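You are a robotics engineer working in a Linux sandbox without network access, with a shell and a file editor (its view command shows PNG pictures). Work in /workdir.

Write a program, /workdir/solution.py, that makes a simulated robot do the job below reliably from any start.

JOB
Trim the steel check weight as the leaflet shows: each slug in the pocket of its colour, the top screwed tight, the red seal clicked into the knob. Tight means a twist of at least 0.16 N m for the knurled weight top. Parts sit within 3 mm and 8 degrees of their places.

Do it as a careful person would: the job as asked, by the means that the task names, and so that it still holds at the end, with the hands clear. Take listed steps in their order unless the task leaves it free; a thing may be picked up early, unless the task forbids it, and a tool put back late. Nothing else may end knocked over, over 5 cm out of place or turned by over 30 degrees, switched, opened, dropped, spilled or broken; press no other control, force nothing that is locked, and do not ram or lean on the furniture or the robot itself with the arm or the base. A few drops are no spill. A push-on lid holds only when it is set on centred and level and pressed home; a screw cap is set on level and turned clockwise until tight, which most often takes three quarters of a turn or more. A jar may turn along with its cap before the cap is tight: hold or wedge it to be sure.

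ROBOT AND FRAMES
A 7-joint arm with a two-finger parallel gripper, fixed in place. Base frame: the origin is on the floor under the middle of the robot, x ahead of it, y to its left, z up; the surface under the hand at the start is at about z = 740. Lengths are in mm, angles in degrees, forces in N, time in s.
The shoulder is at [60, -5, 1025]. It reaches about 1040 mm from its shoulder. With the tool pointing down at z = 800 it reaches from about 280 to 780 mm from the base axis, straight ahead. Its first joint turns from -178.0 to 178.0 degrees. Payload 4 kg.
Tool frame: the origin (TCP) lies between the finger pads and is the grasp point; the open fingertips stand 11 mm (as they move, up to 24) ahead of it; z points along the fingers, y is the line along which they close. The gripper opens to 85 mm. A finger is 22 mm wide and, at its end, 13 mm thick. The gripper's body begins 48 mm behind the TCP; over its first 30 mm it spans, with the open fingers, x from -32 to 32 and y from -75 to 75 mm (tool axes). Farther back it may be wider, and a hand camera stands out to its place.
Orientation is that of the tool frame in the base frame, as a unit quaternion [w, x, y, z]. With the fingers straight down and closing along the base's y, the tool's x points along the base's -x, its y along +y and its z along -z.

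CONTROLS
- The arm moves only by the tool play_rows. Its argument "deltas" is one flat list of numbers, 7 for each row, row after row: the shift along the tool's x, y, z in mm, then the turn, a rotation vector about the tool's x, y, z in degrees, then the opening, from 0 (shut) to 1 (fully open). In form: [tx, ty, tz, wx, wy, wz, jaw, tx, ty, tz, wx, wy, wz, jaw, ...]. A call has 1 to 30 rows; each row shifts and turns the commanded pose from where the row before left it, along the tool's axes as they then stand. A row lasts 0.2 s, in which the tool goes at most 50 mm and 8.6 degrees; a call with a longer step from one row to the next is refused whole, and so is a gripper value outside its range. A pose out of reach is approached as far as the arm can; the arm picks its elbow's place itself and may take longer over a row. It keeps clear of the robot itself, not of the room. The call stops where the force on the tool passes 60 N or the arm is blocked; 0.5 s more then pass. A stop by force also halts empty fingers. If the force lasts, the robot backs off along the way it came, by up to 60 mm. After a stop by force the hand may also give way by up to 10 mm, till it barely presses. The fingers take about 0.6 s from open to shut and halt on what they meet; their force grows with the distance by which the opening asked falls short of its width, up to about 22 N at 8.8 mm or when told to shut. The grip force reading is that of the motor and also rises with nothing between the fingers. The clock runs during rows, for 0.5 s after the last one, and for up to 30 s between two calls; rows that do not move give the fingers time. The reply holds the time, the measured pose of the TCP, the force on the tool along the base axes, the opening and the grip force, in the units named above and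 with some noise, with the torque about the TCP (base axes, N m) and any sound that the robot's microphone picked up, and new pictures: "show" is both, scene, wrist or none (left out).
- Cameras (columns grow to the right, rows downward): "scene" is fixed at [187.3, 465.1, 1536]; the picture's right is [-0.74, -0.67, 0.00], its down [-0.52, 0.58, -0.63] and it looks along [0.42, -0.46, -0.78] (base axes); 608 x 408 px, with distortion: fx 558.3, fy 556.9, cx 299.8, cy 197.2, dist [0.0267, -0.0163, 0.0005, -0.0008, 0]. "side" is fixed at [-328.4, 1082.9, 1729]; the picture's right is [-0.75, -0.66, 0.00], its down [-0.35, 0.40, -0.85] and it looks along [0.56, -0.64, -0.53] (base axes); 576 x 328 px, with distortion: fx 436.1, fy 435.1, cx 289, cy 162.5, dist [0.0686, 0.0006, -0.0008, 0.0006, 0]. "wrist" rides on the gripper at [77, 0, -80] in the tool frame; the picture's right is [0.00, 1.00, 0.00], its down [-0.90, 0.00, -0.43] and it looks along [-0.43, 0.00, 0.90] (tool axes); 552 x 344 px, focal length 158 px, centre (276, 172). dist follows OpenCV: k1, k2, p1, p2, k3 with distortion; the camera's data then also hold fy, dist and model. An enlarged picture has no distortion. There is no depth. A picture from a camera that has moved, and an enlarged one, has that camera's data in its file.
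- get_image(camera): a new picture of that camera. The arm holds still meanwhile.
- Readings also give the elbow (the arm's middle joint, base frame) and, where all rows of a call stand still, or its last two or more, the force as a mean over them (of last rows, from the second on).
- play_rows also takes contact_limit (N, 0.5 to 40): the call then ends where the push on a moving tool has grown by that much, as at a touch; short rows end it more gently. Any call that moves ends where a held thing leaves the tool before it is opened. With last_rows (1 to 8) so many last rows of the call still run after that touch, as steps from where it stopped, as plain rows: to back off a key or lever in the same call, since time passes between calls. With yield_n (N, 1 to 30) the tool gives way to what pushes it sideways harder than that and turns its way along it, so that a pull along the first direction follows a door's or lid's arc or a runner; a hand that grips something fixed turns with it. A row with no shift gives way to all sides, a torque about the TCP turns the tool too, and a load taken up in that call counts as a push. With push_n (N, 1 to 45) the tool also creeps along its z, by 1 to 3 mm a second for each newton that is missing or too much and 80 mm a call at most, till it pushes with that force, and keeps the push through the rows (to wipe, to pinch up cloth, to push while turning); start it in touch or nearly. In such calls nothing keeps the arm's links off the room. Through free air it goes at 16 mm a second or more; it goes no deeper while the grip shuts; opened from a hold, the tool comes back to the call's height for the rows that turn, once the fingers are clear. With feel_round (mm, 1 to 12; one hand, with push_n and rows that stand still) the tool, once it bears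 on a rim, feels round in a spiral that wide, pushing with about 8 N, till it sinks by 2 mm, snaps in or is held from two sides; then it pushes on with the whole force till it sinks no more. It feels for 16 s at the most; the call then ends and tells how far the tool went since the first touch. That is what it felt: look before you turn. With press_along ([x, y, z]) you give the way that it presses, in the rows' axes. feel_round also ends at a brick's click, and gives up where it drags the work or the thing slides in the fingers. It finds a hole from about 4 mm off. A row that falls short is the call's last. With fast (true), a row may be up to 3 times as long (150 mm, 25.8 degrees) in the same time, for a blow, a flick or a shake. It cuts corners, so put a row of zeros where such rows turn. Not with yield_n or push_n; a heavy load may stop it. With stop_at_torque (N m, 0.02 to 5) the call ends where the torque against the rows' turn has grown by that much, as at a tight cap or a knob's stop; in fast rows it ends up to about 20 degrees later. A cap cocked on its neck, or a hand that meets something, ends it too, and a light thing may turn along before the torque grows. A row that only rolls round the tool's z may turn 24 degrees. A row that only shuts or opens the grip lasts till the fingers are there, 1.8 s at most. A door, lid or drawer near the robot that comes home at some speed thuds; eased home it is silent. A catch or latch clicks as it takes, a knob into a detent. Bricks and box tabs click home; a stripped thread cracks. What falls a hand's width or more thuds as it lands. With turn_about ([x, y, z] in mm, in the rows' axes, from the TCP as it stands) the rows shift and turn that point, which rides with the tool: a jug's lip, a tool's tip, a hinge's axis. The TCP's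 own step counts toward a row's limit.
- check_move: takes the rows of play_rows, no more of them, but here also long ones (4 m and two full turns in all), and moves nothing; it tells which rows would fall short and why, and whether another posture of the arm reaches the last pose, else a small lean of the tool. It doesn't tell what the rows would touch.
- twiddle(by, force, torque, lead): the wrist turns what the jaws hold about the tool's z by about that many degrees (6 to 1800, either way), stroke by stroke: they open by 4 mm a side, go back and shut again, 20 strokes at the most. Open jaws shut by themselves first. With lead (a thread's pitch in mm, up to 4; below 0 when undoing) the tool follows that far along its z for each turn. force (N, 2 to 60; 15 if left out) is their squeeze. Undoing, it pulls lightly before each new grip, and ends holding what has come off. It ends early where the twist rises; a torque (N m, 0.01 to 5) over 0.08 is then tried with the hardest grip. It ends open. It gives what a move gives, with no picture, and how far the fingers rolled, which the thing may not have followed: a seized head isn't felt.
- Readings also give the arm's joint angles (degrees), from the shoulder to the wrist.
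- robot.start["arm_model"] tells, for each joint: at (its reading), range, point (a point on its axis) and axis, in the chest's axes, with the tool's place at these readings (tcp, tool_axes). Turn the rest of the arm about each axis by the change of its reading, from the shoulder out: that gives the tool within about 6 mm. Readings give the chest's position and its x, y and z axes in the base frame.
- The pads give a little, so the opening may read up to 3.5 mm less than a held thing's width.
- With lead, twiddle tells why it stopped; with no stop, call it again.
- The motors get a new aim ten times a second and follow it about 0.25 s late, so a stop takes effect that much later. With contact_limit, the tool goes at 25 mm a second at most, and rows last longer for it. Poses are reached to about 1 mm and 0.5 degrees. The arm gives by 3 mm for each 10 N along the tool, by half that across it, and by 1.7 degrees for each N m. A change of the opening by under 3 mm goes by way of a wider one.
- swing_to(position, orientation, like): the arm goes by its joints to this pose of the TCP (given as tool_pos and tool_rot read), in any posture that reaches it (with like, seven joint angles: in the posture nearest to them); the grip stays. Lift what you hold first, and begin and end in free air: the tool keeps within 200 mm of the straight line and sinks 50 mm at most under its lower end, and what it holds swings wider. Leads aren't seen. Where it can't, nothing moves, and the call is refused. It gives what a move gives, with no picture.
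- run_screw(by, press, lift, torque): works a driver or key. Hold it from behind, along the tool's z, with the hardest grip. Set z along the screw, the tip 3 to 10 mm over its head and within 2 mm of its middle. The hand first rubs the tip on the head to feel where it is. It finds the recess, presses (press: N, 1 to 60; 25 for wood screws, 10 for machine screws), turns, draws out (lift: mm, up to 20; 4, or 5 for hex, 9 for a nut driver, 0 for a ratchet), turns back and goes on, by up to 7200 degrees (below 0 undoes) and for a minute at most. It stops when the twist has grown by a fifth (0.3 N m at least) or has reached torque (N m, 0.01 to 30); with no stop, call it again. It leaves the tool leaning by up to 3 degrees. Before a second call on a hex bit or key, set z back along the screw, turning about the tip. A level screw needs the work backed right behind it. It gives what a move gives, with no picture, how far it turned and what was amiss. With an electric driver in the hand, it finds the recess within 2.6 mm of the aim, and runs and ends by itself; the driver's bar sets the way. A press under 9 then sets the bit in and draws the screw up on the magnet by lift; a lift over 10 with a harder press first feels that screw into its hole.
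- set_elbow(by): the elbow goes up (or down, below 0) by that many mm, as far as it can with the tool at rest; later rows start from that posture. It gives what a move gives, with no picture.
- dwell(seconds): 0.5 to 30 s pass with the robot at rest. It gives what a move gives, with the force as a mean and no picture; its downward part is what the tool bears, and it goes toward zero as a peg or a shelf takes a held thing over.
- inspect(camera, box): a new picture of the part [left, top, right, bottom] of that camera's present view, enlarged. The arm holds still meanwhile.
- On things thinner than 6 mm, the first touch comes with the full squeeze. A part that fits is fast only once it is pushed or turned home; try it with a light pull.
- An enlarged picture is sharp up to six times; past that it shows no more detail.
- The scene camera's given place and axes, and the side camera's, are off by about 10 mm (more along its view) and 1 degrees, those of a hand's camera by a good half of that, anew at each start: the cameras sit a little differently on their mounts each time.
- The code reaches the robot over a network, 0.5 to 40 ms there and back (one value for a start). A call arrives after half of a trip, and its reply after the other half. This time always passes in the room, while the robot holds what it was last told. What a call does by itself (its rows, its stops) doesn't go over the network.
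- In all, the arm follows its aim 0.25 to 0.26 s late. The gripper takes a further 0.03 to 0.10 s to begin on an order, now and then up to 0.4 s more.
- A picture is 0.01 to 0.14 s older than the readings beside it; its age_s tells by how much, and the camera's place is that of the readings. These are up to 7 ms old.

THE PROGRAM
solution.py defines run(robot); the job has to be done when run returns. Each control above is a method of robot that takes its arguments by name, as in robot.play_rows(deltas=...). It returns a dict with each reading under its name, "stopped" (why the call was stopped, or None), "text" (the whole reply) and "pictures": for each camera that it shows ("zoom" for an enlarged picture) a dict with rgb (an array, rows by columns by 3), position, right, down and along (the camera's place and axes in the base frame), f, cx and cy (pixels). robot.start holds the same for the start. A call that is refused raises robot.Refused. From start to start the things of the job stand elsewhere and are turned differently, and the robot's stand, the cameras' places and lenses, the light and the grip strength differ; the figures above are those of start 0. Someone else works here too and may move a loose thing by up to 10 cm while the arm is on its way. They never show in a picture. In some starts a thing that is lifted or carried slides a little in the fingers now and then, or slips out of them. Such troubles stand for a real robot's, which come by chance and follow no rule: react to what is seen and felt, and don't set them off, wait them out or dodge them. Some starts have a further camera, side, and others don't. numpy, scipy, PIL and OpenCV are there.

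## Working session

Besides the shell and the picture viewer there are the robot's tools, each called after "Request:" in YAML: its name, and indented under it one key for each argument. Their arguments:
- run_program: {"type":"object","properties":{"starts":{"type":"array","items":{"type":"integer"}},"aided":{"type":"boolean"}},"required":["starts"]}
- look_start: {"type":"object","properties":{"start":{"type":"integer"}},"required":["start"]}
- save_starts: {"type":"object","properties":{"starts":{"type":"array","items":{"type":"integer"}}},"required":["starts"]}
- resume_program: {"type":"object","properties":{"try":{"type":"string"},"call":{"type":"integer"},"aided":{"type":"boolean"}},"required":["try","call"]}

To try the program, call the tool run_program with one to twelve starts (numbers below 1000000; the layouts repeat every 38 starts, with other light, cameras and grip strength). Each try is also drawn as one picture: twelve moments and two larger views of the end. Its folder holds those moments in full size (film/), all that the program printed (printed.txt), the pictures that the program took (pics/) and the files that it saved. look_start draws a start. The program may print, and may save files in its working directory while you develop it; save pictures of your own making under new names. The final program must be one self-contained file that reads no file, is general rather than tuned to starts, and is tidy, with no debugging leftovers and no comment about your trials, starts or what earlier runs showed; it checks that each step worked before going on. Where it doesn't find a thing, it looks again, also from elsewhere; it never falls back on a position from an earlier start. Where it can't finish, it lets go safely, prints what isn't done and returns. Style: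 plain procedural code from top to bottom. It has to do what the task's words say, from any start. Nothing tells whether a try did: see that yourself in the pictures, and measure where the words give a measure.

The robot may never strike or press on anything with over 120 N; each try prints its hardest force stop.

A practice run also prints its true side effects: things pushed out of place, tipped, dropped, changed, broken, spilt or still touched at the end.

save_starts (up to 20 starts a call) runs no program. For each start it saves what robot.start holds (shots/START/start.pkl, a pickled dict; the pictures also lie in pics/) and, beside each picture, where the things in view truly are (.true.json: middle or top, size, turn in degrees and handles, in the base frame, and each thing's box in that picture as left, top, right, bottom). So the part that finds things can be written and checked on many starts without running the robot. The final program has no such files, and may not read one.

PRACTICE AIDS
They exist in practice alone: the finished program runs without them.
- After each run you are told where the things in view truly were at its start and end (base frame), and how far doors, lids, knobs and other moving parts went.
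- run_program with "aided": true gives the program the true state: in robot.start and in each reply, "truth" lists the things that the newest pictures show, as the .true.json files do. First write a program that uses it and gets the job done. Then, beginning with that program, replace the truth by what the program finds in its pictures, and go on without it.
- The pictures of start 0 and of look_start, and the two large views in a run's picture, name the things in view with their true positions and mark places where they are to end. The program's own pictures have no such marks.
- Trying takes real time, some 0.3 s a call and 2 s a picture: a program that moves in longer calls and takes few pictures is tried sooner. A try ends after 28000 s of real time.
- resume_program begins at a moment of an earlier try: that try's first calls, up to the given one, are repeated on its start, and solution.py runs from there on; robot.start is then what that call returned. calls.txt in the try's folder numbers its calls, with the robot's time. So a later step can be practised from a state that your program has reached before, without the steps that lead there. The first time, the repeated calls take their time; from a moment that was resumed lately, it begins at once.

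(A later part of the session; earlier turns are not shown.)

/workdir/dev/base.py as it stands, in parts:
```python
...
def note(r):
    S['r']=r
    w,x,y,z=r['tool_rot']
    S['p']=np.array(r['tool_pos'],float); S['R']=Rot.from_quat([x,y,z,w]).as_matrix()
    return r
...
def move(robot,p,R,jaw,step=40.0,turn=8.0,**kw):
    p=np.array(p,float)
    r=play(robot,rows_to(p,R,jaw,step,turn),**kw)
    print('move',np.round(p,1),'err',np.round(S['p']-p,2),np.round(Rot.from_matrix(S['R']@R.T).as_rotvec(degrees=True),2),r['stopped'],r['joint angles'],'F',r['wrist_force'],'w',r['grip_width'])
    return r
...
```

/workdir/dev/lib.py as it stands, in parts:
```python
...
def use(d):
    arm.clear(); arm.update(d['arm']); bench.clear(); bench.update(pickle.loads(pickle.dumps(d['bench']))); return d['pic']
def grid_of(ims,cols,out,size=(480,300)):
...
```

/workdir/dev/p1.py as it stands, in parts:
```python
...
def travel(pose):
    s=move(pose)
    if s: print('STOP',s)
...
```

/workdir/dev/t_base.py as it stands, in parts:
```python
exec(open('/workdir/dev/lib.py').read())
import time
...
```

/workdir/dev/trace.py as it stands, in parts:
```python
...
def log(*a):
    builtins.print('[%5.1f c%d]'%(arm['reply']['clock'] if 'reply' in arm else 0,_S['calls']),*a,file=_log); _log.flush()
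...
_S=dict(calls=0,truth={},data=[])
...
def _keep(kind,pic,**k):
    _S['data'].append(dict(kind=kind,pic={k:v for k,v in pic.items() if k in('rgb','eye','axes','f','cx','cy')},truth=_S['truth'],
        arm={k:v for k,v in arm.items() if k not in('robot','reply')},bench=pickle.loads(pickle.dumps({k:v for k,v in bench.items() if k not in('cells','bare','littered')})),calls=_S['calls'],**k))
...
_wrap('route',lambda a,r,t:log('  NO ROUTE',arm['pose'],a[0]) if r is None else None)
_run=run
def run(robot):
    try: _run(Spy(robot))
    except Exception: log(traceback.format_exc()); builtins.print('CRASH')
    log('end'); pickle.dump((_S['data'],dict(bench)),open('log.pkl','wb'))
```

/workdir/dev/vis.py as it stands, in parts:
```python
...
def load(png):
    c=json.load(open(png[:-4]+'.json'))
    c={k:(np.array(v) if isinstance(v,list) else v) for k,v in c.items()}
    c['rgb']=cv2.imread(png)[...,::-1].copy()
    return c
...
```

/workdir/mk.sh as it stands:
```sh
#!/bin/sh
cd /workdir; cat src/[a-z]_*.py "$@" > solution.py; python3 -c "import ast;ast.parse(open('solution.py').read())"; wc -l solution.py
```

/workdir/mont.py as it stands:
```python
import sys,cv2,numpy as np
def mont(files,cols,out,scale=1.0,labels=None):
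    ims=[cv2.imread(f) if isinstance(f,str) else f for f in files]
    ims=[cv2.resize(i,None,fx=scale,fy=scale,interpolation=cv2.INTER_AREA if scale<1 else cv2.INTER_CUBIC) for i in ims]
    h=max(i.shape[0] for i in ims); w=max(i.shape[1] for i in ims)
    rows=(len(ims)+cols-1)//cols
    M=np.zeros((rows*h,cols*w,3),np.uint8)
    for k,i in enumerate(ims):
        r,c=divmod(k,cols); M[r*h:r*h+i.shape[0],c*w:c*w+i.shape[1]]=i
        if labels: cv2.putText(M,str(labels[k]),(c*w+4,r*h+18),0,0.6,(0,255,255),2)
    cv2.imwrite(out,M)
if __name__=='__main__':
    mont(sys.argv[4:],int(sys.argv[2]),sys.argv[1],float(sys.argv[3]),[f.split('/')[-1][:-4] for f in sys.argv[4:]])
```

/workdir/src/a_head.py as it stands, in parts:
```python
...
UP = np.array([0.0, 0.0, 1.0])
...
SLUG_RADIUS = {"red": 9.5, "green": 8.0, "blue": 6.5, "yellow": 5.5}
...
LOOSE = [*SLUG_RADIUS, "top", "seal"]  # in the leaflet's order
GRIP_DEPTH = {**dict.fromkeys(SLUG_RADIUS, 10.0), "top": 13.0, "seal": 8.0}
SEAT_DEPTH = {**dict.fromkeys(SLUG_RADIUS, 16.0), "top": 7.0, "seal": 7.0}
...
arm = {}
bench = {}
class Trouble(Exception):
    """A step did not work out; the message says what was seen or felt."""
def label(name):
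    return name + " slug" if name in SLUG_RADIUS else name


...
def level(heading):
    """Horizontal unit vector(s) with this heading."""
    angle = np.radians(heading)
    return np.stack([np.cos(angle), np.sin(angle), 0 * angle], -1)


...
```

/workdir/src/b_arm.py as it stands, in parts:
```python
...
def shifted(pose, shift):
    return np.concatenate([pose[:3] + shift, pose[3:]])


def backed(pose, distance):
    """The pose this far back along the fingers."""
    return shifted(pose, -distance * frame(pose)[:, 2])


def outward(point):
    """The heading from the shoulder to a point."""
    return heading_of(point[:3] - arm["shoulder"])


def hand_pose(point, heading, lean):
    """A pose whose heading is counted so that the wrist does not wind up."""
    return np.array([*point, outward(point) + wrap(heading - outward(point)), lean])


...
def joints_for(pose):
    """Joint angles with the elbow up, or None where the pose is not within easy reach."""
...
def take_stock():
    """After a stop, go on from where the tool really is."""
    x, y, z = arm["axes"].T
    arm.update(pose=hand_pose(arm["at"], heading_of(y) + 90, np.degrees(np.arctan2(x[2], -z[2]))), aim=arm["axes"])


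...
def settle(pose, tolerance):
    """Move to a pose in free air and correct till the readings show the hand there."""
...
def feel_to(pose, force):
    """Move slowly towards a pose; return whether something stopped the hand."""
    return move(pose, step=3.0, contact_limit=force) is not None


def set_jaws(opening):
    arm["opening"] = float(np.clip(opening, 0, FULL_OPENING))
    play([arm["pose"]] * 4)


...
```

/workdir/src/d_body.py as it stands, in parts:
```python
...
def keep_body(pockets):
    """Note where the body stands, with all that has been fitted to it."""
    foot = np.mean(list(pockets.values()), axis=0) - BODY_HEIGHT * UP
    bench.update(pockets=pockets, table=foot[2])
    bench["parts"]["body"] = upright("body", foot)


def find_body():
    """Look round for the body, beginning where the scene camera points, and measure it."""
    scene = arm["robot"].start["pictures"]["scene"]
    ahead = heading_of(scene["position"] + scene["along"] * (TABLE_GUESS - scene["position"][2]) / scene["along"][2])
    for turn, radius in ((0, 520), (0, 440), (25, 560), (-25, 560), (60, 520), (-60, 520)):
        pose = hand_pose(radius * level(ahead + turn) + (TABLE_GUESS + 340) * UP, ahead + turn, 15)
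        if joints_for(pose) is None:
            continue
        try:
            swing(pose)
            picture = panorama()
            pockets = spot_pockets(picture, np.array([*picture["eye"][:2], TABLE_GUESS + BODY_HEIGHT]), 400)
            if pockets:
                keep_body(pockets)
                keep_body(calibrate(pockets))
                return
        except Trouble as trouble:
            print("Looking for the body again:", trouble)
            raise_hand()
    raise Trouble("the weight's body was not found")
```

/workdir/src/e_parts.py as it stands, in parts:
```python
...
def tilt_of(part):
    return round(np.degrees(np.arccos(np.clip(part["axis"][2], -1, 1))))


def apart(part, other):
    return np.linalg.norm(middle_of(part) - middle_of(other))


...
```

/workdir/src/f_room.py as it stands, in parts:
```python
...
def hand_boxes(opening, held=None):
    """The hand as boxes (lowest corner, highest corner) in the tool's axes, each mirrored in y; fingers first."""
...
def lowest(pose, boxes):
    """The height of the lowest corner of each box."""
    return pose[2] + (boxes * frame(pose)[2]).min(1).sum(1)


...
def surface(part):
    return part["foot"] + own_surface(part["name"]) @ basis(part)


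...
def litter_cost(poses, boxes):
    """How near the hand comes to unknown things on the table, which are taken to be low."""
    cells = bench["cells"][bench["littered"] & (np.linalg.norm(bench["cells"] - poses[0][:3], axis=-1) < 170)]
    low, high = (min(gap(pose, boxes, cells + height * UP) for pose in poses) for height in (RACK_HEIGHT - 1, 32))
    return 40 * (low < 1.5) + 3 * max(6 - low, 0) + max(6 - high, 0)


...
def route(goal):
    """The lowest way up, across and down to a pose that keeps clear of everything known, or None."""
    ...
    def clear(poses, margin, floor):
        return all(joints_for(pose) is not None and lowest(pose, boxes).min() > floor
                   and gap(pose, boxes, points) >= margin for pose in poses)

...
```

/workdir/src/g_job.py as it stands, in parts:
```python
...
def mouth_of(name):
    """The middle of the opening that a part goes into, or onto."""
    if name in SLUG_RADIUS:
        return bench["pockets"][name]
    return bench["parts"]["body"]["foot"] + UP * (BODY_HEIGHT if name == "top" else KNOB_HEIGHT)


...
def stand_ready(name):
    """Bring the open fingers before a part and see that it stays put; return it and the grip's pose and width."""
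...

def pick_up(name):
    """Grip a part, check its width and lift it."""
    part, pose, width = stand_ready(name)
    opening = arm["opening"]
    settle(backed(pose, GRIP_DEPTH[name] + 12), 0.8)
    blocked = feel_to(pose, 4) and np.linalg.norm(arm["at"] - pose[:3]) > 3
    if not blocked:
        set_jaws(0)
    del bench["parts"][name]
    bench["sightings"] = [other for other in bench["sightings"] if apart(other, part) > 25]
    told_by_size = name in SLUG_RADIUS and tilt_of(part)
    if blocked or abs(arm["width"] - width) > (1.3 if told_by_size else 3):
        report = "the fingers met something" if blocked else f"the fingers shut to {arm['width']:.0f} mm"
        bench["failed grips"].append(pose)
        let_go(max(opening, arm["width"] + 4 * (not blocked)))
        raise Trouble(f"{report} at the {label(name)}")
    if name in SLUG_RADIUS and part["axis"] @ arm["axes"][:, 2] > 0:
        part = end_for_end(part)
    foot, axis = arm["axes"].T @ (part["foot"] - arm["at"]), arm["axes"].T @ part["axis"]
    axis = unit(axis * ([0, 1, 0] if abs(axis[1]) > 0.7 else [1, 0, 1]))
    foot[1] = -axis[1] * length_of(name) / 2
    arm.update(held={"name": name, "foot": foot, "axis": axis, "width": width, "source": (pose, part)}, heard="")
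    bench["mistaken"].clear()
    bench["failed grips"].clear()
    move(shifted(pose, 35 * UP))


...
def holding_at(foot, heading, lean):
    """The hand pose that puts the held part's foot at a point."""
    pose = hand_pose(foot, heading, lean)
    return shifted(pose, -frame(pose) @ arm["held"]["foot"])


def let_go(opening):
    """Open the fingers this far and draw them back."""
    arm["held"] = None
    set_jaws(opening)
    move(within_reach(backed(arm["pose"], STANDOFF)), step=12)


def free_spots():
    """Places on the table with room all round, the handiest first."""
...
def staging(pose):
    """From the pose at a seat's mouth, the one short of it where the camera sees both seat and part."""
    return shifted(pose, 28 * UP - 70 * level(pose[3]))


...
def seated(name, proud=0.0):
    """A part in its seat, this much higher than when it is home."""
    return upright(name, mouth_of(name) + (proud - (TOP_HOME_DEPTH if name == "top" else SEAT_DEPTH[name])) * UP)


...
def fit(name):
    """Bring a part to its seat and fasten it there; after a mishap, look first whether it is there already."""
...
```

View /workdir/runs/023_start25/film.png

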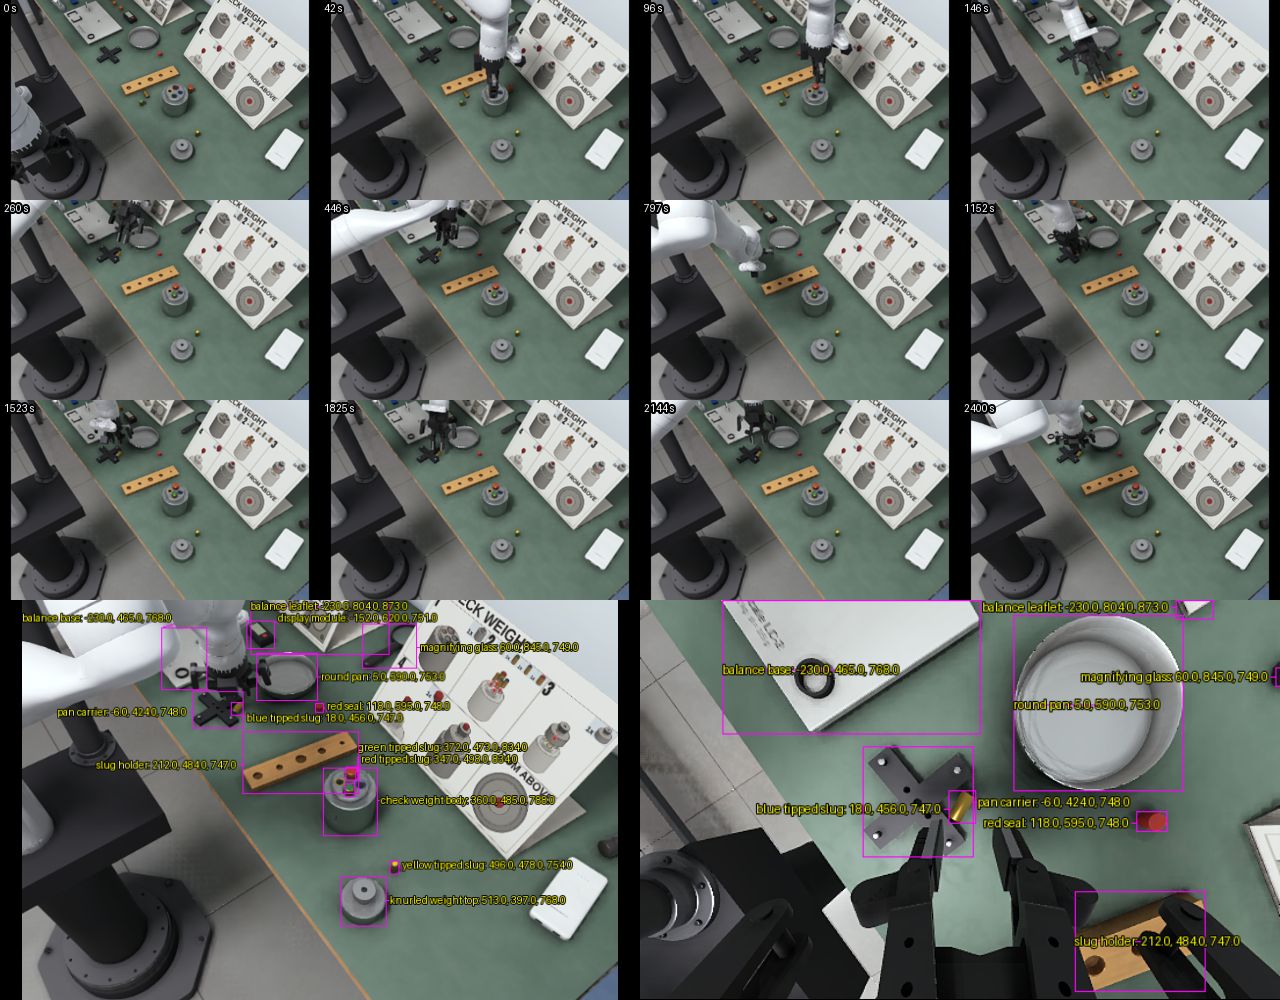

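```bash
cd /workdir && ls -la runs/*/log.pkl | wc -l; ls pics v | head -30; grep -h -o '"name": "[a-z ]*", "centre": [^]]*], "size": [^]]*]' shots/*/pics/*.true.json | sed 's/"centre": [^]]*], //' | sort | uniq -c | sort -rn | head -40; du -sh runs shots
```

```text
53
pics:

v:
a.png
b.png
sc0.png
sc1.png
sc2.png
    114 "name": "yellow tipped slug", "size": [11.0, 11.0, 28.0]
    114 "name": "red tipped slug", "size": [19.0, 19.0, 28.0]
    114 "name": "red seal", "size": [16.0, 16.0, 17.0]
    114 "name": "knurled weight top", "size": [72.0, 72.0, 56.0]
    114 "name": "green tipped slug", "size": [16.0, 16.0, 28.0]
    114 "name": "blue tipped slug", "size": [13.0, 13.0, 28.0]
     78 "name": "check weight body", "size": [90.0, 90.0, 96.0]
     36 "name": "slug holder", "size": [48.0, 224.0, 15.0]
     30 "name": "pan carrier", "size": [110.0, 110.0, 16.0]
     12 "name": "red plug", "size": [16.0, 16.0, 50.0]
      9 "name": "round pan", "size": [132.0, 129.0, 26.0]
      6 "name": "check weight leaflet", "size": [420.0, 193.0, 265.0]
      3 "name": "power bank", "size": [68.0, 140.0, 16.0]
921M	runs
101M	shots
```

```bash
cd /workdir && head -3 runs/023_start25/log.txt | cut -c1-200; sed -n 94,99p runs/023_start25/calls.txt | cut -c1-150; cat > t.py <<'E'
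from dev.ed import *
cut('g','def pick_up(name):','    if name in SLUG_RADIUS and part["axis"] @','''def pick_up(name):
    """Grip a part, check its width and lift it."""
    part, pose, width = stand_ready(name)
    opening = arm["opening"]
    settle(backed(pose, GRIP_DEPTH[name] + 12), 0.8)
    stopped_short = feel_to(pose, 4) and np.linalg.norm(arm["at"] - pose[:3]) > 3
    overlap = surface(part)[:, 2].max() - lowest(arm["pose"], hand_boxes(opening)[:1])[0]
    blocked = stopped_short and overlap < 3
    if not blocked:
        set_jaws(0)
    del bench["parts"][name]
    bench["sightings"] = [other for other in bench["sightings"] if apart(other, part) > 25]
    bench["failed grips"].append(pose)
    told_by_size = name in SLUG_RADIUS and tilt_of(part) and not stopped_short
    if blocked or abs(arm["width"] - width) > (1.3 if told_by_size else 3):
        report = "the fingers met something" if blocked else f"the fingers shut to {arm['width']:.0f} mm"
        let_go(max(opening, arm["width"] + 4 * (not blocked)))
        raise Trouble(f"{report} at the {label(name)}")
''')
sub('g','''    arm.update(held={"name": name, "foot": foot, "axis": axis, "width": width, "source": (pose, part)}, heard="")
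    bench["mistaken"].clear()
    bench["failed grips"].clear()
    move(shifted(pose, 35 * UP))
''','''    arm["held"] = {"name": name, "foot": foot, "axis": axis, "width": arm["width"], "source": (pose, part)}
    arm["heard"] = ""
    move(shifted(arm["pose"], 35 * UP))
    bench["mistaken"].clear()
    bench["failed grips"].clear()
''')
sub('f','''    return 40 * (low < 1.5) + 3''','''    return (40 + abs(poses[0][4]) / 2) * (low < 1.5) + 3''')
sub('g','''        find_body()
        for name in LOOSE:
            fit(name)
''','''        find_body()
        for name in LOOSE:
            fit(name)
''')
s=open('dev/trace.py').read()
s=s.replace("_run=run\n",'''_ms=make_safe
def make_safe():
    _ms()
    pickle.dump(({k:v for k,v in arm.items() if k not in('robot','reply')},dict(bench)),open('state_%d.pkl'%_S['calls'],'wb'))
_run=run
''')
s=s.replace("pickle.dump((_S['data'],dict(bench)),open('log.pkl','wb'))","pickle.dump((_S['data'],dict(bench)),open('log.pkl','wb'))")
s=s.replace("pic={k:v for k,v in pic.items() if k in('rgb','eye','axes','f','cx','cy')}","pic={k:(cv2.imencode('.jpg',v,[1,97,cv2.IMWRITE_JPEG_SAMPLING_FACTOR,cv2.IMWRITE_JPEG_SAMPLING_FACTOR_444])[1] if k=='rgb' else v) for k,v in pic.items() if k in('rgb','eye','axes','f','cx','cy')}")
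open('dev/trace.py','w').write(s)
s=open('dev/lib.py').read()
s=s.replace("bench.update(pickle.loads(pickle.dumps(d['bench']))); return d['pic']","bench.update(pickle.loads(pickle.dumps(d['bench']))); p=d['pic']; return p if p['rgb'].ndim==3 else dict(p,rgb=cv2.imdecode(p['rgb'],1))")
open('dev/lib.py','w').write(s)
E
python3 t.py; grep -n "mouth\|proud" runs/023_start25/log.txt | head -4
```

```text
[ 43.4 c32] calib [-5.35, 5.83, 5.12, 0.73, 0.04, 0.21] [359.3 485.4 835.8] [1.0199999809265137, 1.0, 0.9900000095367432]
[ 47.6 c40] leaflets [array([392.2, 790.1, 829.8]), array([-83.7, 836.7, 829.8])] green 0.103
[ 47.6 c40]   see red mid [338.  580.7 753.8] ax [0.0, 0.0, 1.0] q 0.96 n1 err [-1.   1.7 -0.2] tilt 0
94 158.4 s play_rows
95 169.1 s play_rows
96 170.6 s dwell
97 172.0 s play_rows
98 174.4 s play_rows
99 175.3 s play_rows
16:[ 84.6 c53]   mouth [-0.24, -0.22, 0.0]
19:[ 98.0 c61]   proud red -0.5
28:[120.9 c74]   mouth [-0.02, -0.36, 0.0]
31:[134.4 c82]   proud green -1.0
```

```bash
cd /workdir && cat > dev/mkres.py <<'E'
# usage: mkres.py STATE.pkl -> dev/res.py (resume hook with the state embedded)
import sys,base64,zlib
b=base64.b64encode(zlib.compress(open(sys.argv[1],'rb').read())).decode()
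open('/workdir/dev/res.py','w').write('''
import base64,zlib
_state=%r
def learn_arm(start):
    a,b=pickle.loads(zlib.decompress(base64.b64decode(_state))); arm.update(a); bench.update(b); note(start); take_stock()
def learn_camera(start): pass
def find_body(): pass
_fit=fit
def fit(name):
    if name not in bench['fitted']: _fit(name)
'''%b)
E
cat > t.py <<'E'
exec(open('dev/lib.py').read())
st=pickle.load(open('shots/25/start.pkl','rb'))
arm.update(opening=22.,held=None,heard=''); note(st); learn_arm(st); learn_camera(st)
arm.update(mount=np.array([-5.35, 5.83, 5.12, 0.73, 0.04, 0.21]),balance=np.array([1.02,1,.99])); arm.pop('reply')
bench.update(parts={}, fitted=["body"], leaflets=[], sightings=[], mistaken=[]); bench['failed grips']=[]
c=np.array([359.3,485.4,835.8])
keep_body({n:c+np.array([*o,0])*12.5 for n,o in dict(red=(-1,1),green=(1,-1),blue=(1,1),yellow=(-1,-1)).items()})
for n in ('red','green'): bench['parts'][n]=seated(n); bench['fitted'].append(n)
pickle.dump((dict(arm),dict(bench)),open('v/s25.pkl','wb'))
E
python3 t.py && python3 dev/mkres.py v/s25.pkl && ./mk.sh dev/trace.py dev/res.py
```

```text
1515 solution.py
```

Request:
resume_program:
  try: "023_start25"
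  call: 96
  aided: true

```text
start 25: the program ran to its end; ended at 458 s after 204 calls; force stops 0; side effects: none; picture: runs/024_start25/film.png
truly, at the start (base frame, mm): red tipped slug middle [339.0, 579.0, 754.0], turned 83.0 degrees; blue tipped slug middle [258.0, 433.0, 747.0], turned -95.0 degrees; green tipped slug middle [282.0, 396.0, 754.0], turned 9.0 degrees; yellow tipped slug middle [496.0, 478.0, 754.0], turned 27.0 degrees; knurled weight top middle [513.0, 397.0, 768.0], turned -27.0 degrees; red seal middle [118.0, 595.0, 748.0], turned 168.0 degrees
truly, at the end (base frame, mm): red tipped slug middle [347.0, 498.0, 834.0], turned 53.0 degrees; blue tipped slug middle [373.0, 498.0, 834.0], turned -47.0 degrees; green tipped slug middle [372.0, 473.0, 834.0], turned 6.0 degrees; yellow tipped slug middle [347.0, 472.0, 834.0], turned 34.0 degrees; knurled weight top middle [360.0, 485.0, 852.0], turned -15.0 degrees; red seal middle [359.0, 485.0, 883.0], turned 137.0 degrees; check weight body middle [360.0, 485.0, 788.0], turned 0.0 degrees; slug holder middle [212.0, 484.0, 747.0], turned -9.0 degrees; check weight leaflet middle [391.0, 757.0, 873.0], turned -4.0 degrees
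The top was screwed on by 3.0 turns, to 0.41 N m.
Done: the slugs are in their pockets, the top is tight and the seal has clicked in.
```

```bash
cd /workdir && cut -c1-175 runs/024_start25/log.txt | sed -n 1,48p
```

```text
[174.6 c8] leaflets [array([388.2, 790.1, 829.8]), array([-87.7, 836.7, 829.8])] green 0.102
[174.6 c8]   see top mid [511.6 398.3 767.8] ax [0.0, 0.0, 1.0] q 0.93 n1 err [-1.4  1.3 -0.2] tilt 0
[174.6 c8]   see yellow mid [495.9 479.3 753.8] ax [0.0, 0.0, 1.0] q 0.91 n1 err [-0.1  1.3 -0.2] tilt 0
[174.6 c8]   see seal mid [117.8 596.  748.3] ax [0.0, 0.0, 1.0] q 0.88 n1 err [-0.2  1.   0.3] tilt 0
[174.6 c8]   see blue mid [ 51.3 448.1 746.3] ax [0.98, -0.2, 0.0] q 0.80 n1 err [-0.7  1.1 -0.7] tilt 90
[180.9 c11]   see blue mid [ 51.7 447.2 746.3] ax [0.98, -0.21, 0.0] q 0.75 n2 err [-0.3  0.2 -0.7] tilt 90
[186.0 c14]   see blue mid [ 51.7 447.1 746.3] ax [0.98, -0.2, 0.0] q 0.95 n3 err [-0.3  0.1 -0.7] tilt 90
[190.8 c17]   see blue mid [ 51.3 446.9 746.3] ax [0.98, -0.2, 0.0] q 0.92 n4 err [-0.7 -0.1 -0.7] tilt 90
[192.1 c19]   see blue mid [ 51.1 447.2 746.3] ax [0.98, -0.2, 0.0] q 0.92 n4 err [-0.9  0.2 -0.7] tilt 90
[195.6 c21]   feel False [-1.1 -0.1  0.3]
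[198.2 c23] picked blue [ 71.5 446.3 801.3 183.2  50. ] held [ 6.2  0.  38.9] w 13.7 cpu 3.1
[198.2 c23]   approach None
[207.4 c27]    stop: row 16: the force on the tool changed b None [142.3, 453.2, 775.6] [1.0, 0.2, 1.2] [0.01, 0.01, 0.03]
[211.0 c27]   feel True [0.9 0.5 8. ] foot [-249.6  -42.1  -94. ]
[213.9 c29] set down [170.8 449.5 810.1  -7.6 -39.9] cpu 0.6
[218.8 c32]   see blue mid [121.3 455.  753.8] ax [0.0, 0.0, 1.0] q 1.02 n1 err [-0.7 -0.  -0.2] tilt 0
[220.0 c34]   see blue mid [121.3 454.7 753.8] ax [0.0, 0.0, 1.0] q 1.01 n1 err [-0.7 -0.3 -0.2] tilt 0
[224.4 c37]   feel False [-0.2  0.3 -1. ]
[227.0 c39] picked blue [121.2 455.  816.1  75.    0. ] held [-0.1  0.  41.1] w 13.2 cpu 0.5
[227.0 c39]   approach [57.9 -0.1  4. ]
[231.6 c42]   hold [-0.1  0.  41.1] -0.1 blue mid [334.5 439.7 877.9] ax [-0.0, -0.0, 1.0] q 0.00 n0 err [-0.5 -0.3 -0.1] tilt 0
[231.6 c43]   mouth [-0.03, -0.12, 0.0]
[231.6 c43]   approach [57.9 -0.1  4. ]
[236.5 c47]   feel False [ 0.  -0.  -0.3] foot [ 0.   0.  -4.3]
[241.2 c52]   proud blue 0.0
[244.2 c55]   see yellow mid [495.4 478.3 753.8] ax [0.0, 0.0, 1.0] q 0.90 n2 err [-0.6  0.3 -0.2] tilt 0
[245.3 c57]   see yellow mid [495.5 478.  753.8] ax [0.0, 0.0, 1.0] q 0.90 n2 err [-0.5  0.  -0.2] tilt 0
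[249.8 c60]   feel False [-0.2  0.7  0.7]
[252.4 c62] picked yellow [495.3 478.3 817.6  45.    0. ] held [-0.5  0.  42.8] w 11.1 cpu 0.6
[252.4 c62]   approach [58.8  0.2  5.5]
[257.3 c65]   hold [-0.5  0.  42.8] 0.2 yellow mid [312.4 413.2 876.1] ax [-0.0, 0.0, 1.0] q 0.00 n0 err [-0.6  0.2  0.1] tilt 2
[257.3 c66]   mouth [-0.2, -0.1, 0.0]
[257.3 c66]   approach [58.8  0.2  5.5]
[261.5 c69]   feel False [-0.8  0.1 -0.2] foot [-0.9 -0.1 -5.7]
[266.4 c74]   proud yellow 0.5
[269.6 c77]   see top mid [513.  397.5 767.8] ax [0.0, 0.0, 1.0] q 0.85 n2 err [ 0.   0.5 -0.2] tilt 0
[270.8 c79]   see top mid [513.2 397.4 767.8] ax [0.0, 0.0, 1.0] q 0.85 n2 err [ 0.2  0.4 -0.2] tilt 0
[274.6 c81]   feel False [-0.5  0.4  0.1]
[277.2 c83] picked top [513.1 396.8 841.2  45.    0. ] held [-0.3  0.  66.3] w 36.1 cpu 0.6
[277.2 c83]   approach [58.3  0.1  7. ]
[282.5 c86]   hold [-0.3  0.  65.9] 0.1 top mid [322. 426. 893.] ax [-0.0, 0.0, 1.0] q 0.00 n0 err [0. 0. 0.] tilt 0
[282.5 c86]   mouth [0.0, 0.0, 0.0]
[282.5 c86]   approach [58.3  0.1  7. ]
[286.8 c89]   feel False [0.7 0.1 3.2] foot [ 0.8  0.  -6.8]
[292.6 c94]   proud top 4.442198907645843
[301.1 c98]   feel False [-0.5  0.2 -1.2]
[362.0 c122]    stop: row 23: the torque grew by the amount a None [360.0, 485.2, 888.2] [0.2, -0.4, 0.4] [0.06, 0.01, -0.23]
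[410.4 c166]   twist 0.413 [360.  485.2 888.2 -18.7   0.1]
```

Request:
resume_program:
  try: "023_start25"
  call: 114
  aided: true

```text
start 25: the program ran to its end; ended at 525 s after 237 calls; force stops 0; side effects: none; picture: runs/025_start25/film.png
truly, at the start (base frame, mm): red tipped slug middle [339.0, 579.0, 754.0], turned 83.0 degrees; blue tipped slug middle [258.0, 433.0, 747.0], turned -95.0 degrees; green tipped slug middle [282.0, 396.0, 754.0], turned 9.0 degrees; yellow tipped slug middle [496.0, 478.0, 754.0], turned 27.0 degrees; knurled weight top middle [513.0, 397.0, 768.0], turned -27.0 degrees; red seal middle [118.0, 595.0, 748.0], turned 168.0 degrees
truly, at the end (base frame, mm): green tipped slug middle [372.0, 473.0, 834.0], turned 6.0 degrees; yellow tipped slug middle [347.0, 472.0, 834.0], turned 41.0 degrees; knurled weight top middle [360.0, 485.0, 852.0], turned -16.0 degrees; red seal middle [360.0, 485.0, 882.0], turned 137.0 degrees; check weight body middle [360.0, 485.0, 788.0], turned 0.0 degrees; slug holder middle [212.0, 484.0, 747.0], turned -9.0 degrees; check weight leaflet middle [391.0, 757.0, 873.0], turned -4.0 degrees
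The top was screwed on by 3.0 turns, to 0.44 N m.
Done: the slugs are in their pockets, the top is tight and the seal has clicked in.
```

```bash
cd /workdir && cut -c1-175 runs/025_start25/log.txt | sed -n 1,30p
```

```text
[204.1 c8] leaflets [array([392.2, 789.7, 829.8]), array([-95.7, 836.7, 829.8])] green 0.101
[204.1 c8]   see top mid [511.7 398.2 767.8] ax [0.0, 0.0, 1.0] q 0.93 n1 err [-1.3  1.2 -0.2] tilt 0
[204.1 c8]   see yellow mid [496.1 479.1 753.8] ax [0.0, 0.0, 1.0] q 0.91 n1 err [ 0.1  1.1 -0.2] tilt 0
[204.1 c8]   see seal mid [118.  595.6 748.3] ax [0.0, 0.0, 1.0] q 0.87 n1 err [-0.   0.6  0.3] tilt 0
[204.1 c8]   see blue mid [ 51.4 447.8 746.3] ax [-0.98, 0.21, 0.0] q 0.79 n1 err [-0.6  0.8 -0.7] tilt 90
[210.3 c11]   see blue mid [ 51.6 447.  746.3] ax [0.98, -0.21, 0.0] q 0.76 n2 err [-0.4 -0.  -0.7] tilt 90
[214.9 c14]   see blue mid [ 51.5 447.1 746.3] ax [-0.98, 0.2, 0.0] q 0.95 n3 err [-0.5  0.1 -0.7] tilt 90
[219.8 c17]   see blue mid [ 51.2 447.2 746.3] ax [-0.98, 0.21, 0.0] q 0.91 n4 err [-0.8  0.2 -0.7] tilt 90
[221.0 c19]   see blue mid [ 51.2 447.1 746.3] ax [-0.98, 0.21, 0.0] q 0.92 n4 err [-0.8  0.1 -0.7] tilt 90
[225.4 c22]   feel False [-1.1  1.1  0.3]
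[228.1 c24] picked blue [ 71.8 446.9 800.8 183.2  50. ] held [ 6.1  0.  39.1] w 13.6 cpu 2.9
[228.1 c24]   approach None
[237.1 c28]    stop: row 16: the force on the tool changed b None [134.0, 506.3, 775.1] [0.0, 0.7, 0.8] [0.02, 0.05, 0.02]
[240.9 c28]   feel True [0.5 1.  7.4] foot [-258.1   10.6  -94.6]
[243.7 c30] set down [162.6 502.5 809.7  -5.9 -39.9] cpu 0.5
[248.9 c33]   see blue mid [113.5 506.9 753.8] ax [0.0, 0.0, 1.0] q 0.91 n1 err [-0.5 -0.1 -0.2] tilt 0
[250.0 c35]   see blue mid [113.3 506.8 753.8] ax [0.0, 0.0, 1.0] q 0.92 n1 err [-0.7 -0.2 -0.2] tilt 0
[254.4 c38]   feel False [-0.7 -0.3 -1.8]
[257.1 c40] picked blue [112.8 506.8 816.3  90.    0. ] held [ 0.4 -0.  40.4] w 13.1 cpu 0.5
[257.1 c40]   approach None
[260.4 c43]    stop: row 16: the force on the tool changed b None [117.3, 507.4, 780.4] [0.1, 0.0, 0.5] [-0.01, -0.02, 0.02]
[264.1 c43]   feel True [0.  0.3 6.2] foot [-254.4    9.9  -95.8]
[266.9 c45] set down [117.1 507.2 825.2  83.7  -0.1] cpu 0.5
[269.7 c48]   see blue mid [117.3 508.3 753.8] ax [0.0, 0.0, 1.0] q 0.92 n1 err [-0.7  0.3 -0.2] tilt 0
[272.0 c51]   see blue mid [117.4 508.3 753.8] ax [0.0, 0.0, 1.0] q 0.92 n1 err [-0.6  0.3 -0.2] tilt 0
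[275.6 c53]   feel False [ 0.9  0.5 -0.8]
[278.2 c55] picked blue [118.  509.6 816.   90.    0. ] held [-0.4 -0.  41.3] w 13.2 cpu 0.9
[278.2 c55]   approach [57.9 -0.2  4. ]
[282.8 c58]   hold [-0.4 -0.  41.3] -0.2 blue mid [333.5 437.1 878.4] ax [-0.0, 0.0, 1.0] q 0.00 n0 err [ 0.5  0.1 -0.6] tilt 0
[282.8 c59]   mouth [0.12, 0.14, 0.0]
```

```bash
cd /workdir && sed -i 's/GRIP_DEPTH = {\*\*dict.fromkeys(SLUG_RADIUS, 10.0)/GRIP_DEPTH = {**dict.fromkeys(SLUG_RADIUS, 9.0)/' src/a_head.py && cat > dev/drop.py <<'E'

# ======== dev: drop parts on purpose
_PLAN={'top':'tilt','seal':'tilt','green':'carry','yellow':'carry'}
_pu=pick_up; _dropped=set()
def pick_up(name):
    _pu(name)
    mode=_PLAN.get(name)
    if not mode or name in _dropped: return
    _dropped.add(name)
    rng=np.random.default_rng(int(abs(arm['at']).sum()*1000))
    p=arm['pose'].copy(); body=bench['parts']['body']['foot']
    if mode=='tilt':
        spot=free_spots()[0]
        for _ in range(50):
            goal=hand_pose(spot+UP*rng.uniform(75,120),outward(spot)+rng.uniform(-90,90),rng.uniform(45,80))
            if joints_for(goal) is not None and route(goal) is not None: break
        travel(goal)
    elif mode=='carry':
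        goal=staging(holding_at(mouth_of(name),outward(body),0)); s=rng.uniform(0.2,1)
        goal=p+(goal-p)*[s,s,s**.5,s,s]; goal[4]+=rng.uniform(0,15)
        if route(goal) is not None: travel(goal)
    elif mode=='body':
        goal=holding_at(body+UP*(mouth_of(name)[2]-body[2]+rng.uniform(14,30))+level(rng.uniform(0,360))*rng.uniform(5,30),outward(body),rng.uniform(0,15))
        travel(shifted(goal,20*UP)); move(goal)
    arm['held']=None; set_jaws(arm['width']+25); arm['robot'].dwell(seconds=1.0)
    log('DROPPED',name,mode,arm['pose'])
    raise Trouble('dropped on purpose')
E
./mk.sh dev/trace.py dev/drop.py
```

```text
1532 solution.py
```

Request:
run_program:
  starts: [20,21,22,23,24,27]
  aided: true

```text
start 20: the program ran to its end; ended at 611 s after 461 calls; force stops 0; side effects: none; picture: runs/026_start20/film.png
truly, at the start (base frame, mm): red tipped slug middle [448.0, 118.0, 754.0], turned 111.0 degrees; blue tipped slug middle [433.0, 80.0, 754.0], turned -10.0 degrees; green tipped slug middle [544.0, 274.0, 754.0], turned 4.0 degrees; yellow tipped slug middle [685.0, 402.0, 754.0], turned -84.0 degrees; knurled weight top middle [636.0, 42.0, 768.0], turned -152.0 degrees; red seal middle [486.0, 441.0, 748.0], turned 67.0 degrees; check weight body middle [535.0, 190.0, 788.0], turned -90.0 degrees
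truly, at the end (base frame, mm): red tipped slug middle [548.0, 203.0, 834.0], turned 103.0 degrees; blue tipped slug middle [547.0, 178.0, 834.0], turned -8.0 degrees; green tipped slug middle [522.0, 178.0, 834.0], turned -136.0 degrees; yellow tipped slug middle [522.0, 203.0, 834.0], turned -28.0 degrees; knurled weight top middle [535.0, 190.0, 852.0], turned -124.0 degrees; red seal middle [535.0, 190.0, 882.0], turned 65.0 degrees; check weight body middle [535.0, 190.0, 788.0], turned -90.0 degrees; slug holder middle [545.0, 341.0, 747.0], turned -90.0 degrees; check weight leaflet middle [808.0, 167.0, 873.0], turned -91.0 degrees
Trying the green slug again: dropped on purpose
Trying the yellow slug again: dropped on purpose
Trying the top again: stopped in row 22: the arm was blocked (hand on something outside); the commanded pose is now the measured one
The top was screwed on by 3.0 turns, to 0.54 N m.
Trying the seal again: dropped on purpose
Done: the slugs are in their pockets, the top is tight and the seal has clicked in.

start 21: the program ran to its end; ended at 986 s after 1337 calls; force stops 0; side effects: trim yellow on the floor; picture: runs/026_start21/film.png
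truly, at the start (base frame, mm): red tipped slug middle [545.0, 351.0, 754.0], turned -107.0 degrees; blue tipped slug middle [631.0, 291.0, 754.0], turned -7.0 degrees; green tipped slug middle [720.0, 185.0, 754.0], turned -71.0 degrees; yellow tipped slug middle [627.0, 180.0, 754.0], turned 152.0 degrees; knurled weight top middle [638.0, -122.0, 768.0], turned 99.0 degrees; red seal middle [664.0, 39.0, 748.0], turned 11.0 degrees; slug holder middle [595.0, 240.0, 747.0], turned -90.0 degrees; check weight body middle [585.0, 90.0, 788.0], turned -90.0 degrees; pan carrier middle [525.0, 455.0, 748.0], turned -85.0 degrees; round pan middle [690.0, 445.0, 753.0], turned 0.0 degrees
truly, at the end (base frame, mm): red tipped slug middle [598.0, 102.0, 834.0], turned -126.0 degrees; blue tipped slug middle [597.0, 78.0, 834.0], turned -90.0 degrees; green tipped slug middle [572.0, 78.0, 834.0], turned -63.0 degrees; yellow tipped slug middle [692.0, -16.0, 6.0], turned 67.0 degrees; knurled weight top middle [638.0, -122.0, 768.0], turned 99.0 degrees; red seal middle [664.0, 39.0, 748.0], turned 11.0 degrees; check weight body middle [585.0, 90.0, 788.0], turned -90.0 degrees; slug holder middle [595.0, 241.0, 747.0], turned -90.0 degrees; check weight leaflet middle [865.0, 79.0, 873.0], turned -90.0 degrees
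Trying the green slug again: dropped on purpose
Trying the yellow slug again: the yellow slug was not found
Trying the yellow slug again: the yellow slug was not found
Trying the yellow slug again: the yellow slug was not found
Trying the yellow slug again: the yellow slug was not found
Trying the yellow slug again: the yellow slug was not found
Trying the yellow slug again: the yellow slug was not found
Trying the yellow slug again: the yellow slug was not found
Trying the yellow slug again: the yellow slug was not found
Trying the yellow slug again: the yellow slug was not found
Trying the yellow slug again: the yellow slug was not found
Trying the yellow slug again: the yellow slug was not found
Trying the yellow slug again: the yellow slug was not found
Trying the yellow slug again: the yellow slug was not found
Trying the yellow slug again: the yellow slug was not found
Trying the yellow slug again: the yellow slug was not found
Trying the yellow slug again: the yellow slug was not found
Trying the yellow slug again: the yellow slug was not found
Trying the yellow slug again: the yellow slug was not found
Trying the yellow slug again: the yellow slug was not found
Trying the yellow slug again: the yellow slug was not found
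Stopped: the yellow slug could not be fitted
Not done: yellow slug, top, seal

start 22: the program ran to its end; ended at 2725 s after 1771 calls; force stops 0; side effects: none; picture: runs/026_start22/film.png
truly, at the start (base frame, mm): red tipped slug middle [409.0, 560.0, 754.0], turned 114.0 degrees; blue tipped slug middle [169.0, 692.0, 754.0], turned -138.0 degrees; green tipped slug middle [265.0, 577.0, 754.0], turned -117.0 degrees; yellow tipped slug middle [337.0, 700.0, 754.0], turned -103.0 degrees; knurled weight top middle [346.0, 385.0, 768.0], turned 83.0 degrees; red seal middle [196.0, 727.0, 748.0], turned -153.0 degrees; red plug middle [413.0, -110.0, 747.0], turned 135.0 degrees
truly, at the end (base frame, mm): red tipped slug middle [315.0, 531.0, 834.0], turned 118.0 degrees; blue tipped slug middle [332.0, 513.0, 834.0], turned -145.0 degrees; green tipped slug middle [315.0, 495.0, 834.0], turned -37.0 degrees; yellow tipped slug middle [297.0, 512.0, 834.0], turned 50.0 degrees; knurled weight top middle [315.0, 513.0, 852.0], turned 30.0 degrees; red seal middle [315.0, 513.0, 882.0], turned -82.0 degrees; check weight body middle [315.0, 513.0, 788.0], turned -45.0 degrees; slug holder middle [216.0, 626.0, 747.0], turned -45.0 degrees; check weight leaflet middle [504.0, 719.0, 873.0], turned -48.0 degrees
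Trying the green slug again: dropped on purpose
Trying the yellow slug again: dropped on purpose
Trying the top again: dropped on purpose
The top was screwed on by 3.0 turns, to 0.47 N m.
Trying the seal again: dropped on purpose
Trying the seal again: the seal has left the fingers
Trying the seal again: no suitable grip on the seal was found
Trying the seal again: no suitable grip on the seal was found
Trying the seal again: no suitable grip on the seal was found
Trying the seal again: no suitable grip on the seal was found
Trying the seal again: no suitable grip on the seal was found
Trying the seal again: no suitable grip on the seal was found
Trying the seal again: the seal has left the fingers
Trying the seal again: the seal has left the fingers
Trying the seal again: no suitable grip on the seal was found
Trying the seal again: the seal has left the fingers
Done: the slugs are in their pockets, the top is tight and the seal has clicked in.

start 23: the program ran to its end; ended at 272 s after 219 calls; force stops 1, the hardest at 60 N; side effects: trim body is still touched; picture: runs/026_start23/film.png
truly, at the start (base frame, mm): red tipped slug middle [484.0, 362.0, 754.0], turned -78.0 degrees; blue tipped slug middle [446.0, 354.0, 754.0], turned 106.0 degrees; green tipped slug middle [552.0, 51.0, 754.0], turned 177.0 degrees; yellow tipped slug middle [653.0, 106.0, 754.0], turned -12.0 degrees; knurled weight top middle [482.0, -49.0, 768.0], turned 23.0 degrees; red seal middle [621.0, 370.0, 748.0], turned -32.0 degrees; check weight body middle [535.0, 140.0, 788.0], turned -90.0 degrees
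truly, at the end (base frame, mm): red tipped slug middle [547.0, 153.0, 834.0], turned -106.0 degrees; blue tipped slug middle [547.0, 127.0, 834.0], turned 75.0 degrees; green tipped slug middle [522.0, 127.0, 834.0], turned -77.0 degrees; yellow tipped slug middle [475.0, 96.0, 746.0], turned -105.0 degrees; knurled weight top middle [482.0, -49.0, 768.0], turned 23.0 degrees; red seal middle [621.0, 370.0, 748.0], turned -32.0 degrees; check weight body middle [535.0, 140.0, 788.0], turned -90.0 degrees; slug holder middle [545.0, 290.0, 747.0], turned -90.0 degrees; check weight leaflet middle [806.0, 106.0, 873.0], turned -86.0 degrees; power bank middle [725.0, -200.0, 748.0], turned -78.0 degrees; pan carrier middle [475.0, 505.0, 748.0], turned -85.0 degrees; round pan middle [640.0, 495.0, 753.0], turned 0.0 degrees
Trying the green slug again: dropped on purpose
Trying the yellow slug again: dropped on purpose
Trying the yellow slug again: the arm fell short
Trying the yellow slug again: the arm fell short
Trying the yellow slug again: the arm fell short
Trying the yellow slug again: the arm fell short
Trying the yellow slug again: the arm fell short
Trying the yellow slug again: the arm fell short
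Trying the yellow slug again: the arm fell short
Trying the yellow slug again: the arm fell short
Trying the yellow slug again: the arm fell short
Trying the yellow slug again: the arm fell short
Trying the yellow slug again: the arm fell short
Trying the yellow slug again: the arm fell short
Trying the yellow slug again: the arm fell short
Trying the yellow slug again: the arm fell short
Trying the yellow slug again: the arm fell short
Trying the yellow slug again: the arm fell short
Trying the yellow slug again: the arm fell short
Trying the yellow slug again: the arm fell short
Trying the yellow slug again: stopped in row 12: the force on the tool passed its limit at 60 N (the readings are from after the stop); the commanded pose is now the measured one
Stopped: the yellow slug could not be fitted
Not done: yellow slug, top, seal

start 24: the program ran to its end; ended at 480 s after 330 calls; force stops 17, the hardest at 71 N; side effects: trim body is still touched; picture: runs/026_start24/film.png
truly, at the start (base frame, mm): red tipped slug middle [535.0, 225.0, 754.0], turned -9.0 degrees; blue tipped slug middle [397.0, 372.0, 754.0], turned 17.0 degrees; green tipped slug middle [438.0, 97.0, 754.0], turned 60.0 degrees; yellow tipped slug middle [488.0, 244.0, 754.0], turned -129.0 degrees; knurled weight top middle [497.0, 13.0, 768.0], turned -154.0 degrees; red seal middle [510.0, -61.0, 748.0], turned 105.0 degrees; pan carrier middle [475.0, 505.0, 748.0], turned -85.0 degrees; slug holder middle [545.0, 290.0, 747.0], turned -90.0 degrees; check weight body middle [535.0, 140.0, 788.0], turned -90.0 degrees
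truly, at the end (base frame, mm): red tipped slug middle [548.0, 153.0, 834.0], turned -82.0 degrees; blue tipped slug middle [547.0, 127.0, 834.0], turned -13.0 degrees; green tipped slug middle [523.0, 127.0, 834.0], turned -97.0 degrees; yellow tipped slug middle [490.0, 177.0, 746.0], turned 128.0 degrees; knurled weight top middle [497.0, 13.0, 768.0], turned -154.0 degrees; red seal middle [510.0, -61.0, 748.0], turned 105.0 degrees; check weight body middle [535.0, 140.0, 788.0], turned -90.0 degrees; slug holder middle [545.0, 290.0, 747.0], turned -90.0 degrees; check weight leaflet middle [778.0, 81.0, 873.0], turned -88.0 degrees; pan carrier middle [475.0, 505.0, 748.0], turned -85.0 degrees; round pan middle [640.0, 495.0, 753.0], turned 0.0 degrees
passed its limit at 68 N (the readings are from after the stop); the commanded pose is now the measured one
Trying the yellow slug again: stopped in row 8: the force on the tool passed its limit at 70 N (the readings are from after the stop); the commanded pose is now the measured one
Trying the yellow slug again: stopped in row 8: the force on the tool passed its limit at 67 N (the readings are from after the stop); the commanded pose is now the measured one
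Trying the yellow slug again: stopped in row 8: the force on the tool passed its limit at 70 N (the readings are from after the stop); the commanded pose is now the measured one
Trying the yellow slug again: stopped in row 8: the force on the tool passed its limit at 66 N (the readings are from after the stop); the commanded pose is now the measured one
Trying the yellow slug again: stopped in row 8: the force on the tool passed its limit at 67 N (the readings are from after the stop); the commanded pose is now the measured one
Trying the yellow slug again: stopped in row 8: the force on the tool passed its limit at 68 N (the readings are from after the stop); the commanded pose is now the measured one
Trying the yellow slug again: stopped in row 8: the force on the tool passed its limit at 68 N (the readings are from after the stop); the commanded pose is now the measured one
Trying the yellow slug again: stopped in row 8: the force on the tool passed its limit at 68 N (the readings are from after the stop); the commanded pose is now the measured one
Trying the yellow slug again: stopped in row 8: the force on the tool passed its limit at 69 N (the readings are from after the stop); the commanded pose is now the measured one
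Trying the yellow slug again: stopped in row 8: the force on the tool passed its limit at 69 N (the readings are from after the stop); the commanded pose is now the measured one
Trying the yellow slug again: stopped in row 8: the force on the tool passed its limit at 67 N (the readings are from after the stop); the commanded pose is now the measured one
Trying the yellow slug again: stopped in row 8: the force on the tool passed its limit at 69 N (the readings are from after the stop); the commanded pose is now the measured one
Trying the yellow slug again: stopped in row 8: the force on the tool passed its limit at 68 N (the readings are from after the stop); the commanded pose is now the measured one
Stopped: the yellow slug could not be fitted
Not done: yellow slug, top, seal

start 27: the program ran to its end; ended at 1042 s after 1285 calls; force stops 0; side effects: none; picture: runs/026_start27/film.png
truly, at the start (base frame, mm): red tipped slug middle [661.0, 164.0, 754.0], turned 36.0 degrees; blue tipped slug middle [510.0, 220.0, 754.0], turned -85.0 degrees; green tipped slug middle [524.0, 350.0, 754.0], turned 73.0 degrees; yellow tipped slug middle [612.0, 184.0, 754.0], turned 30.0 degrees; knurled weight top middle [555.0, -102.0, 768.0], turned -1.0 degrees; red seal middle [528.0, 30.0, 748.0], turned 67.0 degrees; power bank middle [725.0, -200.0, 748.0], turned -78.0 degrees; red plug middle [165.0, -370.0, 747.0], turned 90.0 degrees
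truly, at the end (base frame, mm): red tipped slug middle [547.0, 153.0, 834.0], turned 8.0 degrees; blue tipped slug middle [532.0, 192.0, 747.0], turned -79.0 degrees; green tipped slug middle [523.0, 128.0, 834.0], turned 145.0 degrees; yellow tipped slug middle [612.0, 184.0, 754.0], turned 30.0 degrees; knurled weight top middle [555.0, -102.0, 768.0], turned -1.0 degrees; red seal middle [528.0, 30.0, 748.0], turned 67.0 degrees; check weight body middle [535.0, 140.0, 788.0], turned -90.0 degrees; slug holder middle [545.0, 290.0, 747.0], turned -90.0 degrees; check weight leaflet middle [800.0, 124.0, 873.0], turned -88.0 degrees
Trying the green slug again: dropped on purpose
Trying the green slug again: the green slug was not found
Trying the blue slug again: the blue slug has left the fingers
Trying the blue slug again: the blue slug has left the fingers
Trying the blue slug again: the blue slug has left the fingers
Trying the blue slug again: the fingers shut to 0 mm at the blue slug
Trying the blue slug again: the blue slug was not found
Trying the blue slug again: the blue slug was not found
Trying the blue slug again: the blue slug was not found
Trying the blue slug again: the blue slug was not found
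Trying the blue slug again: the blue slug was not found
Trying the blue slug again: the blue slug was not found
Trying the blue slug again: the blue slug was not found
Trying the blue slug again: the blue slug was not found
Trying the blue slug again: the blue slug was not found
Trying the blue slug again: the blue slug was not found
Trying the blue slug again: the blue slug was not found
Trying the blue slug again: the blue slug was not found
Trying the blue slug again: the blue slug was not found
Trying the blue slug again: the blue slug was not found
Trying the blue slug again: the blue slug was not found
Trying the blue slug again: the blue slug was not found
Stopped: the blue slug could not be fitted
Not done: blue slug, yellow slug, top, seal
```

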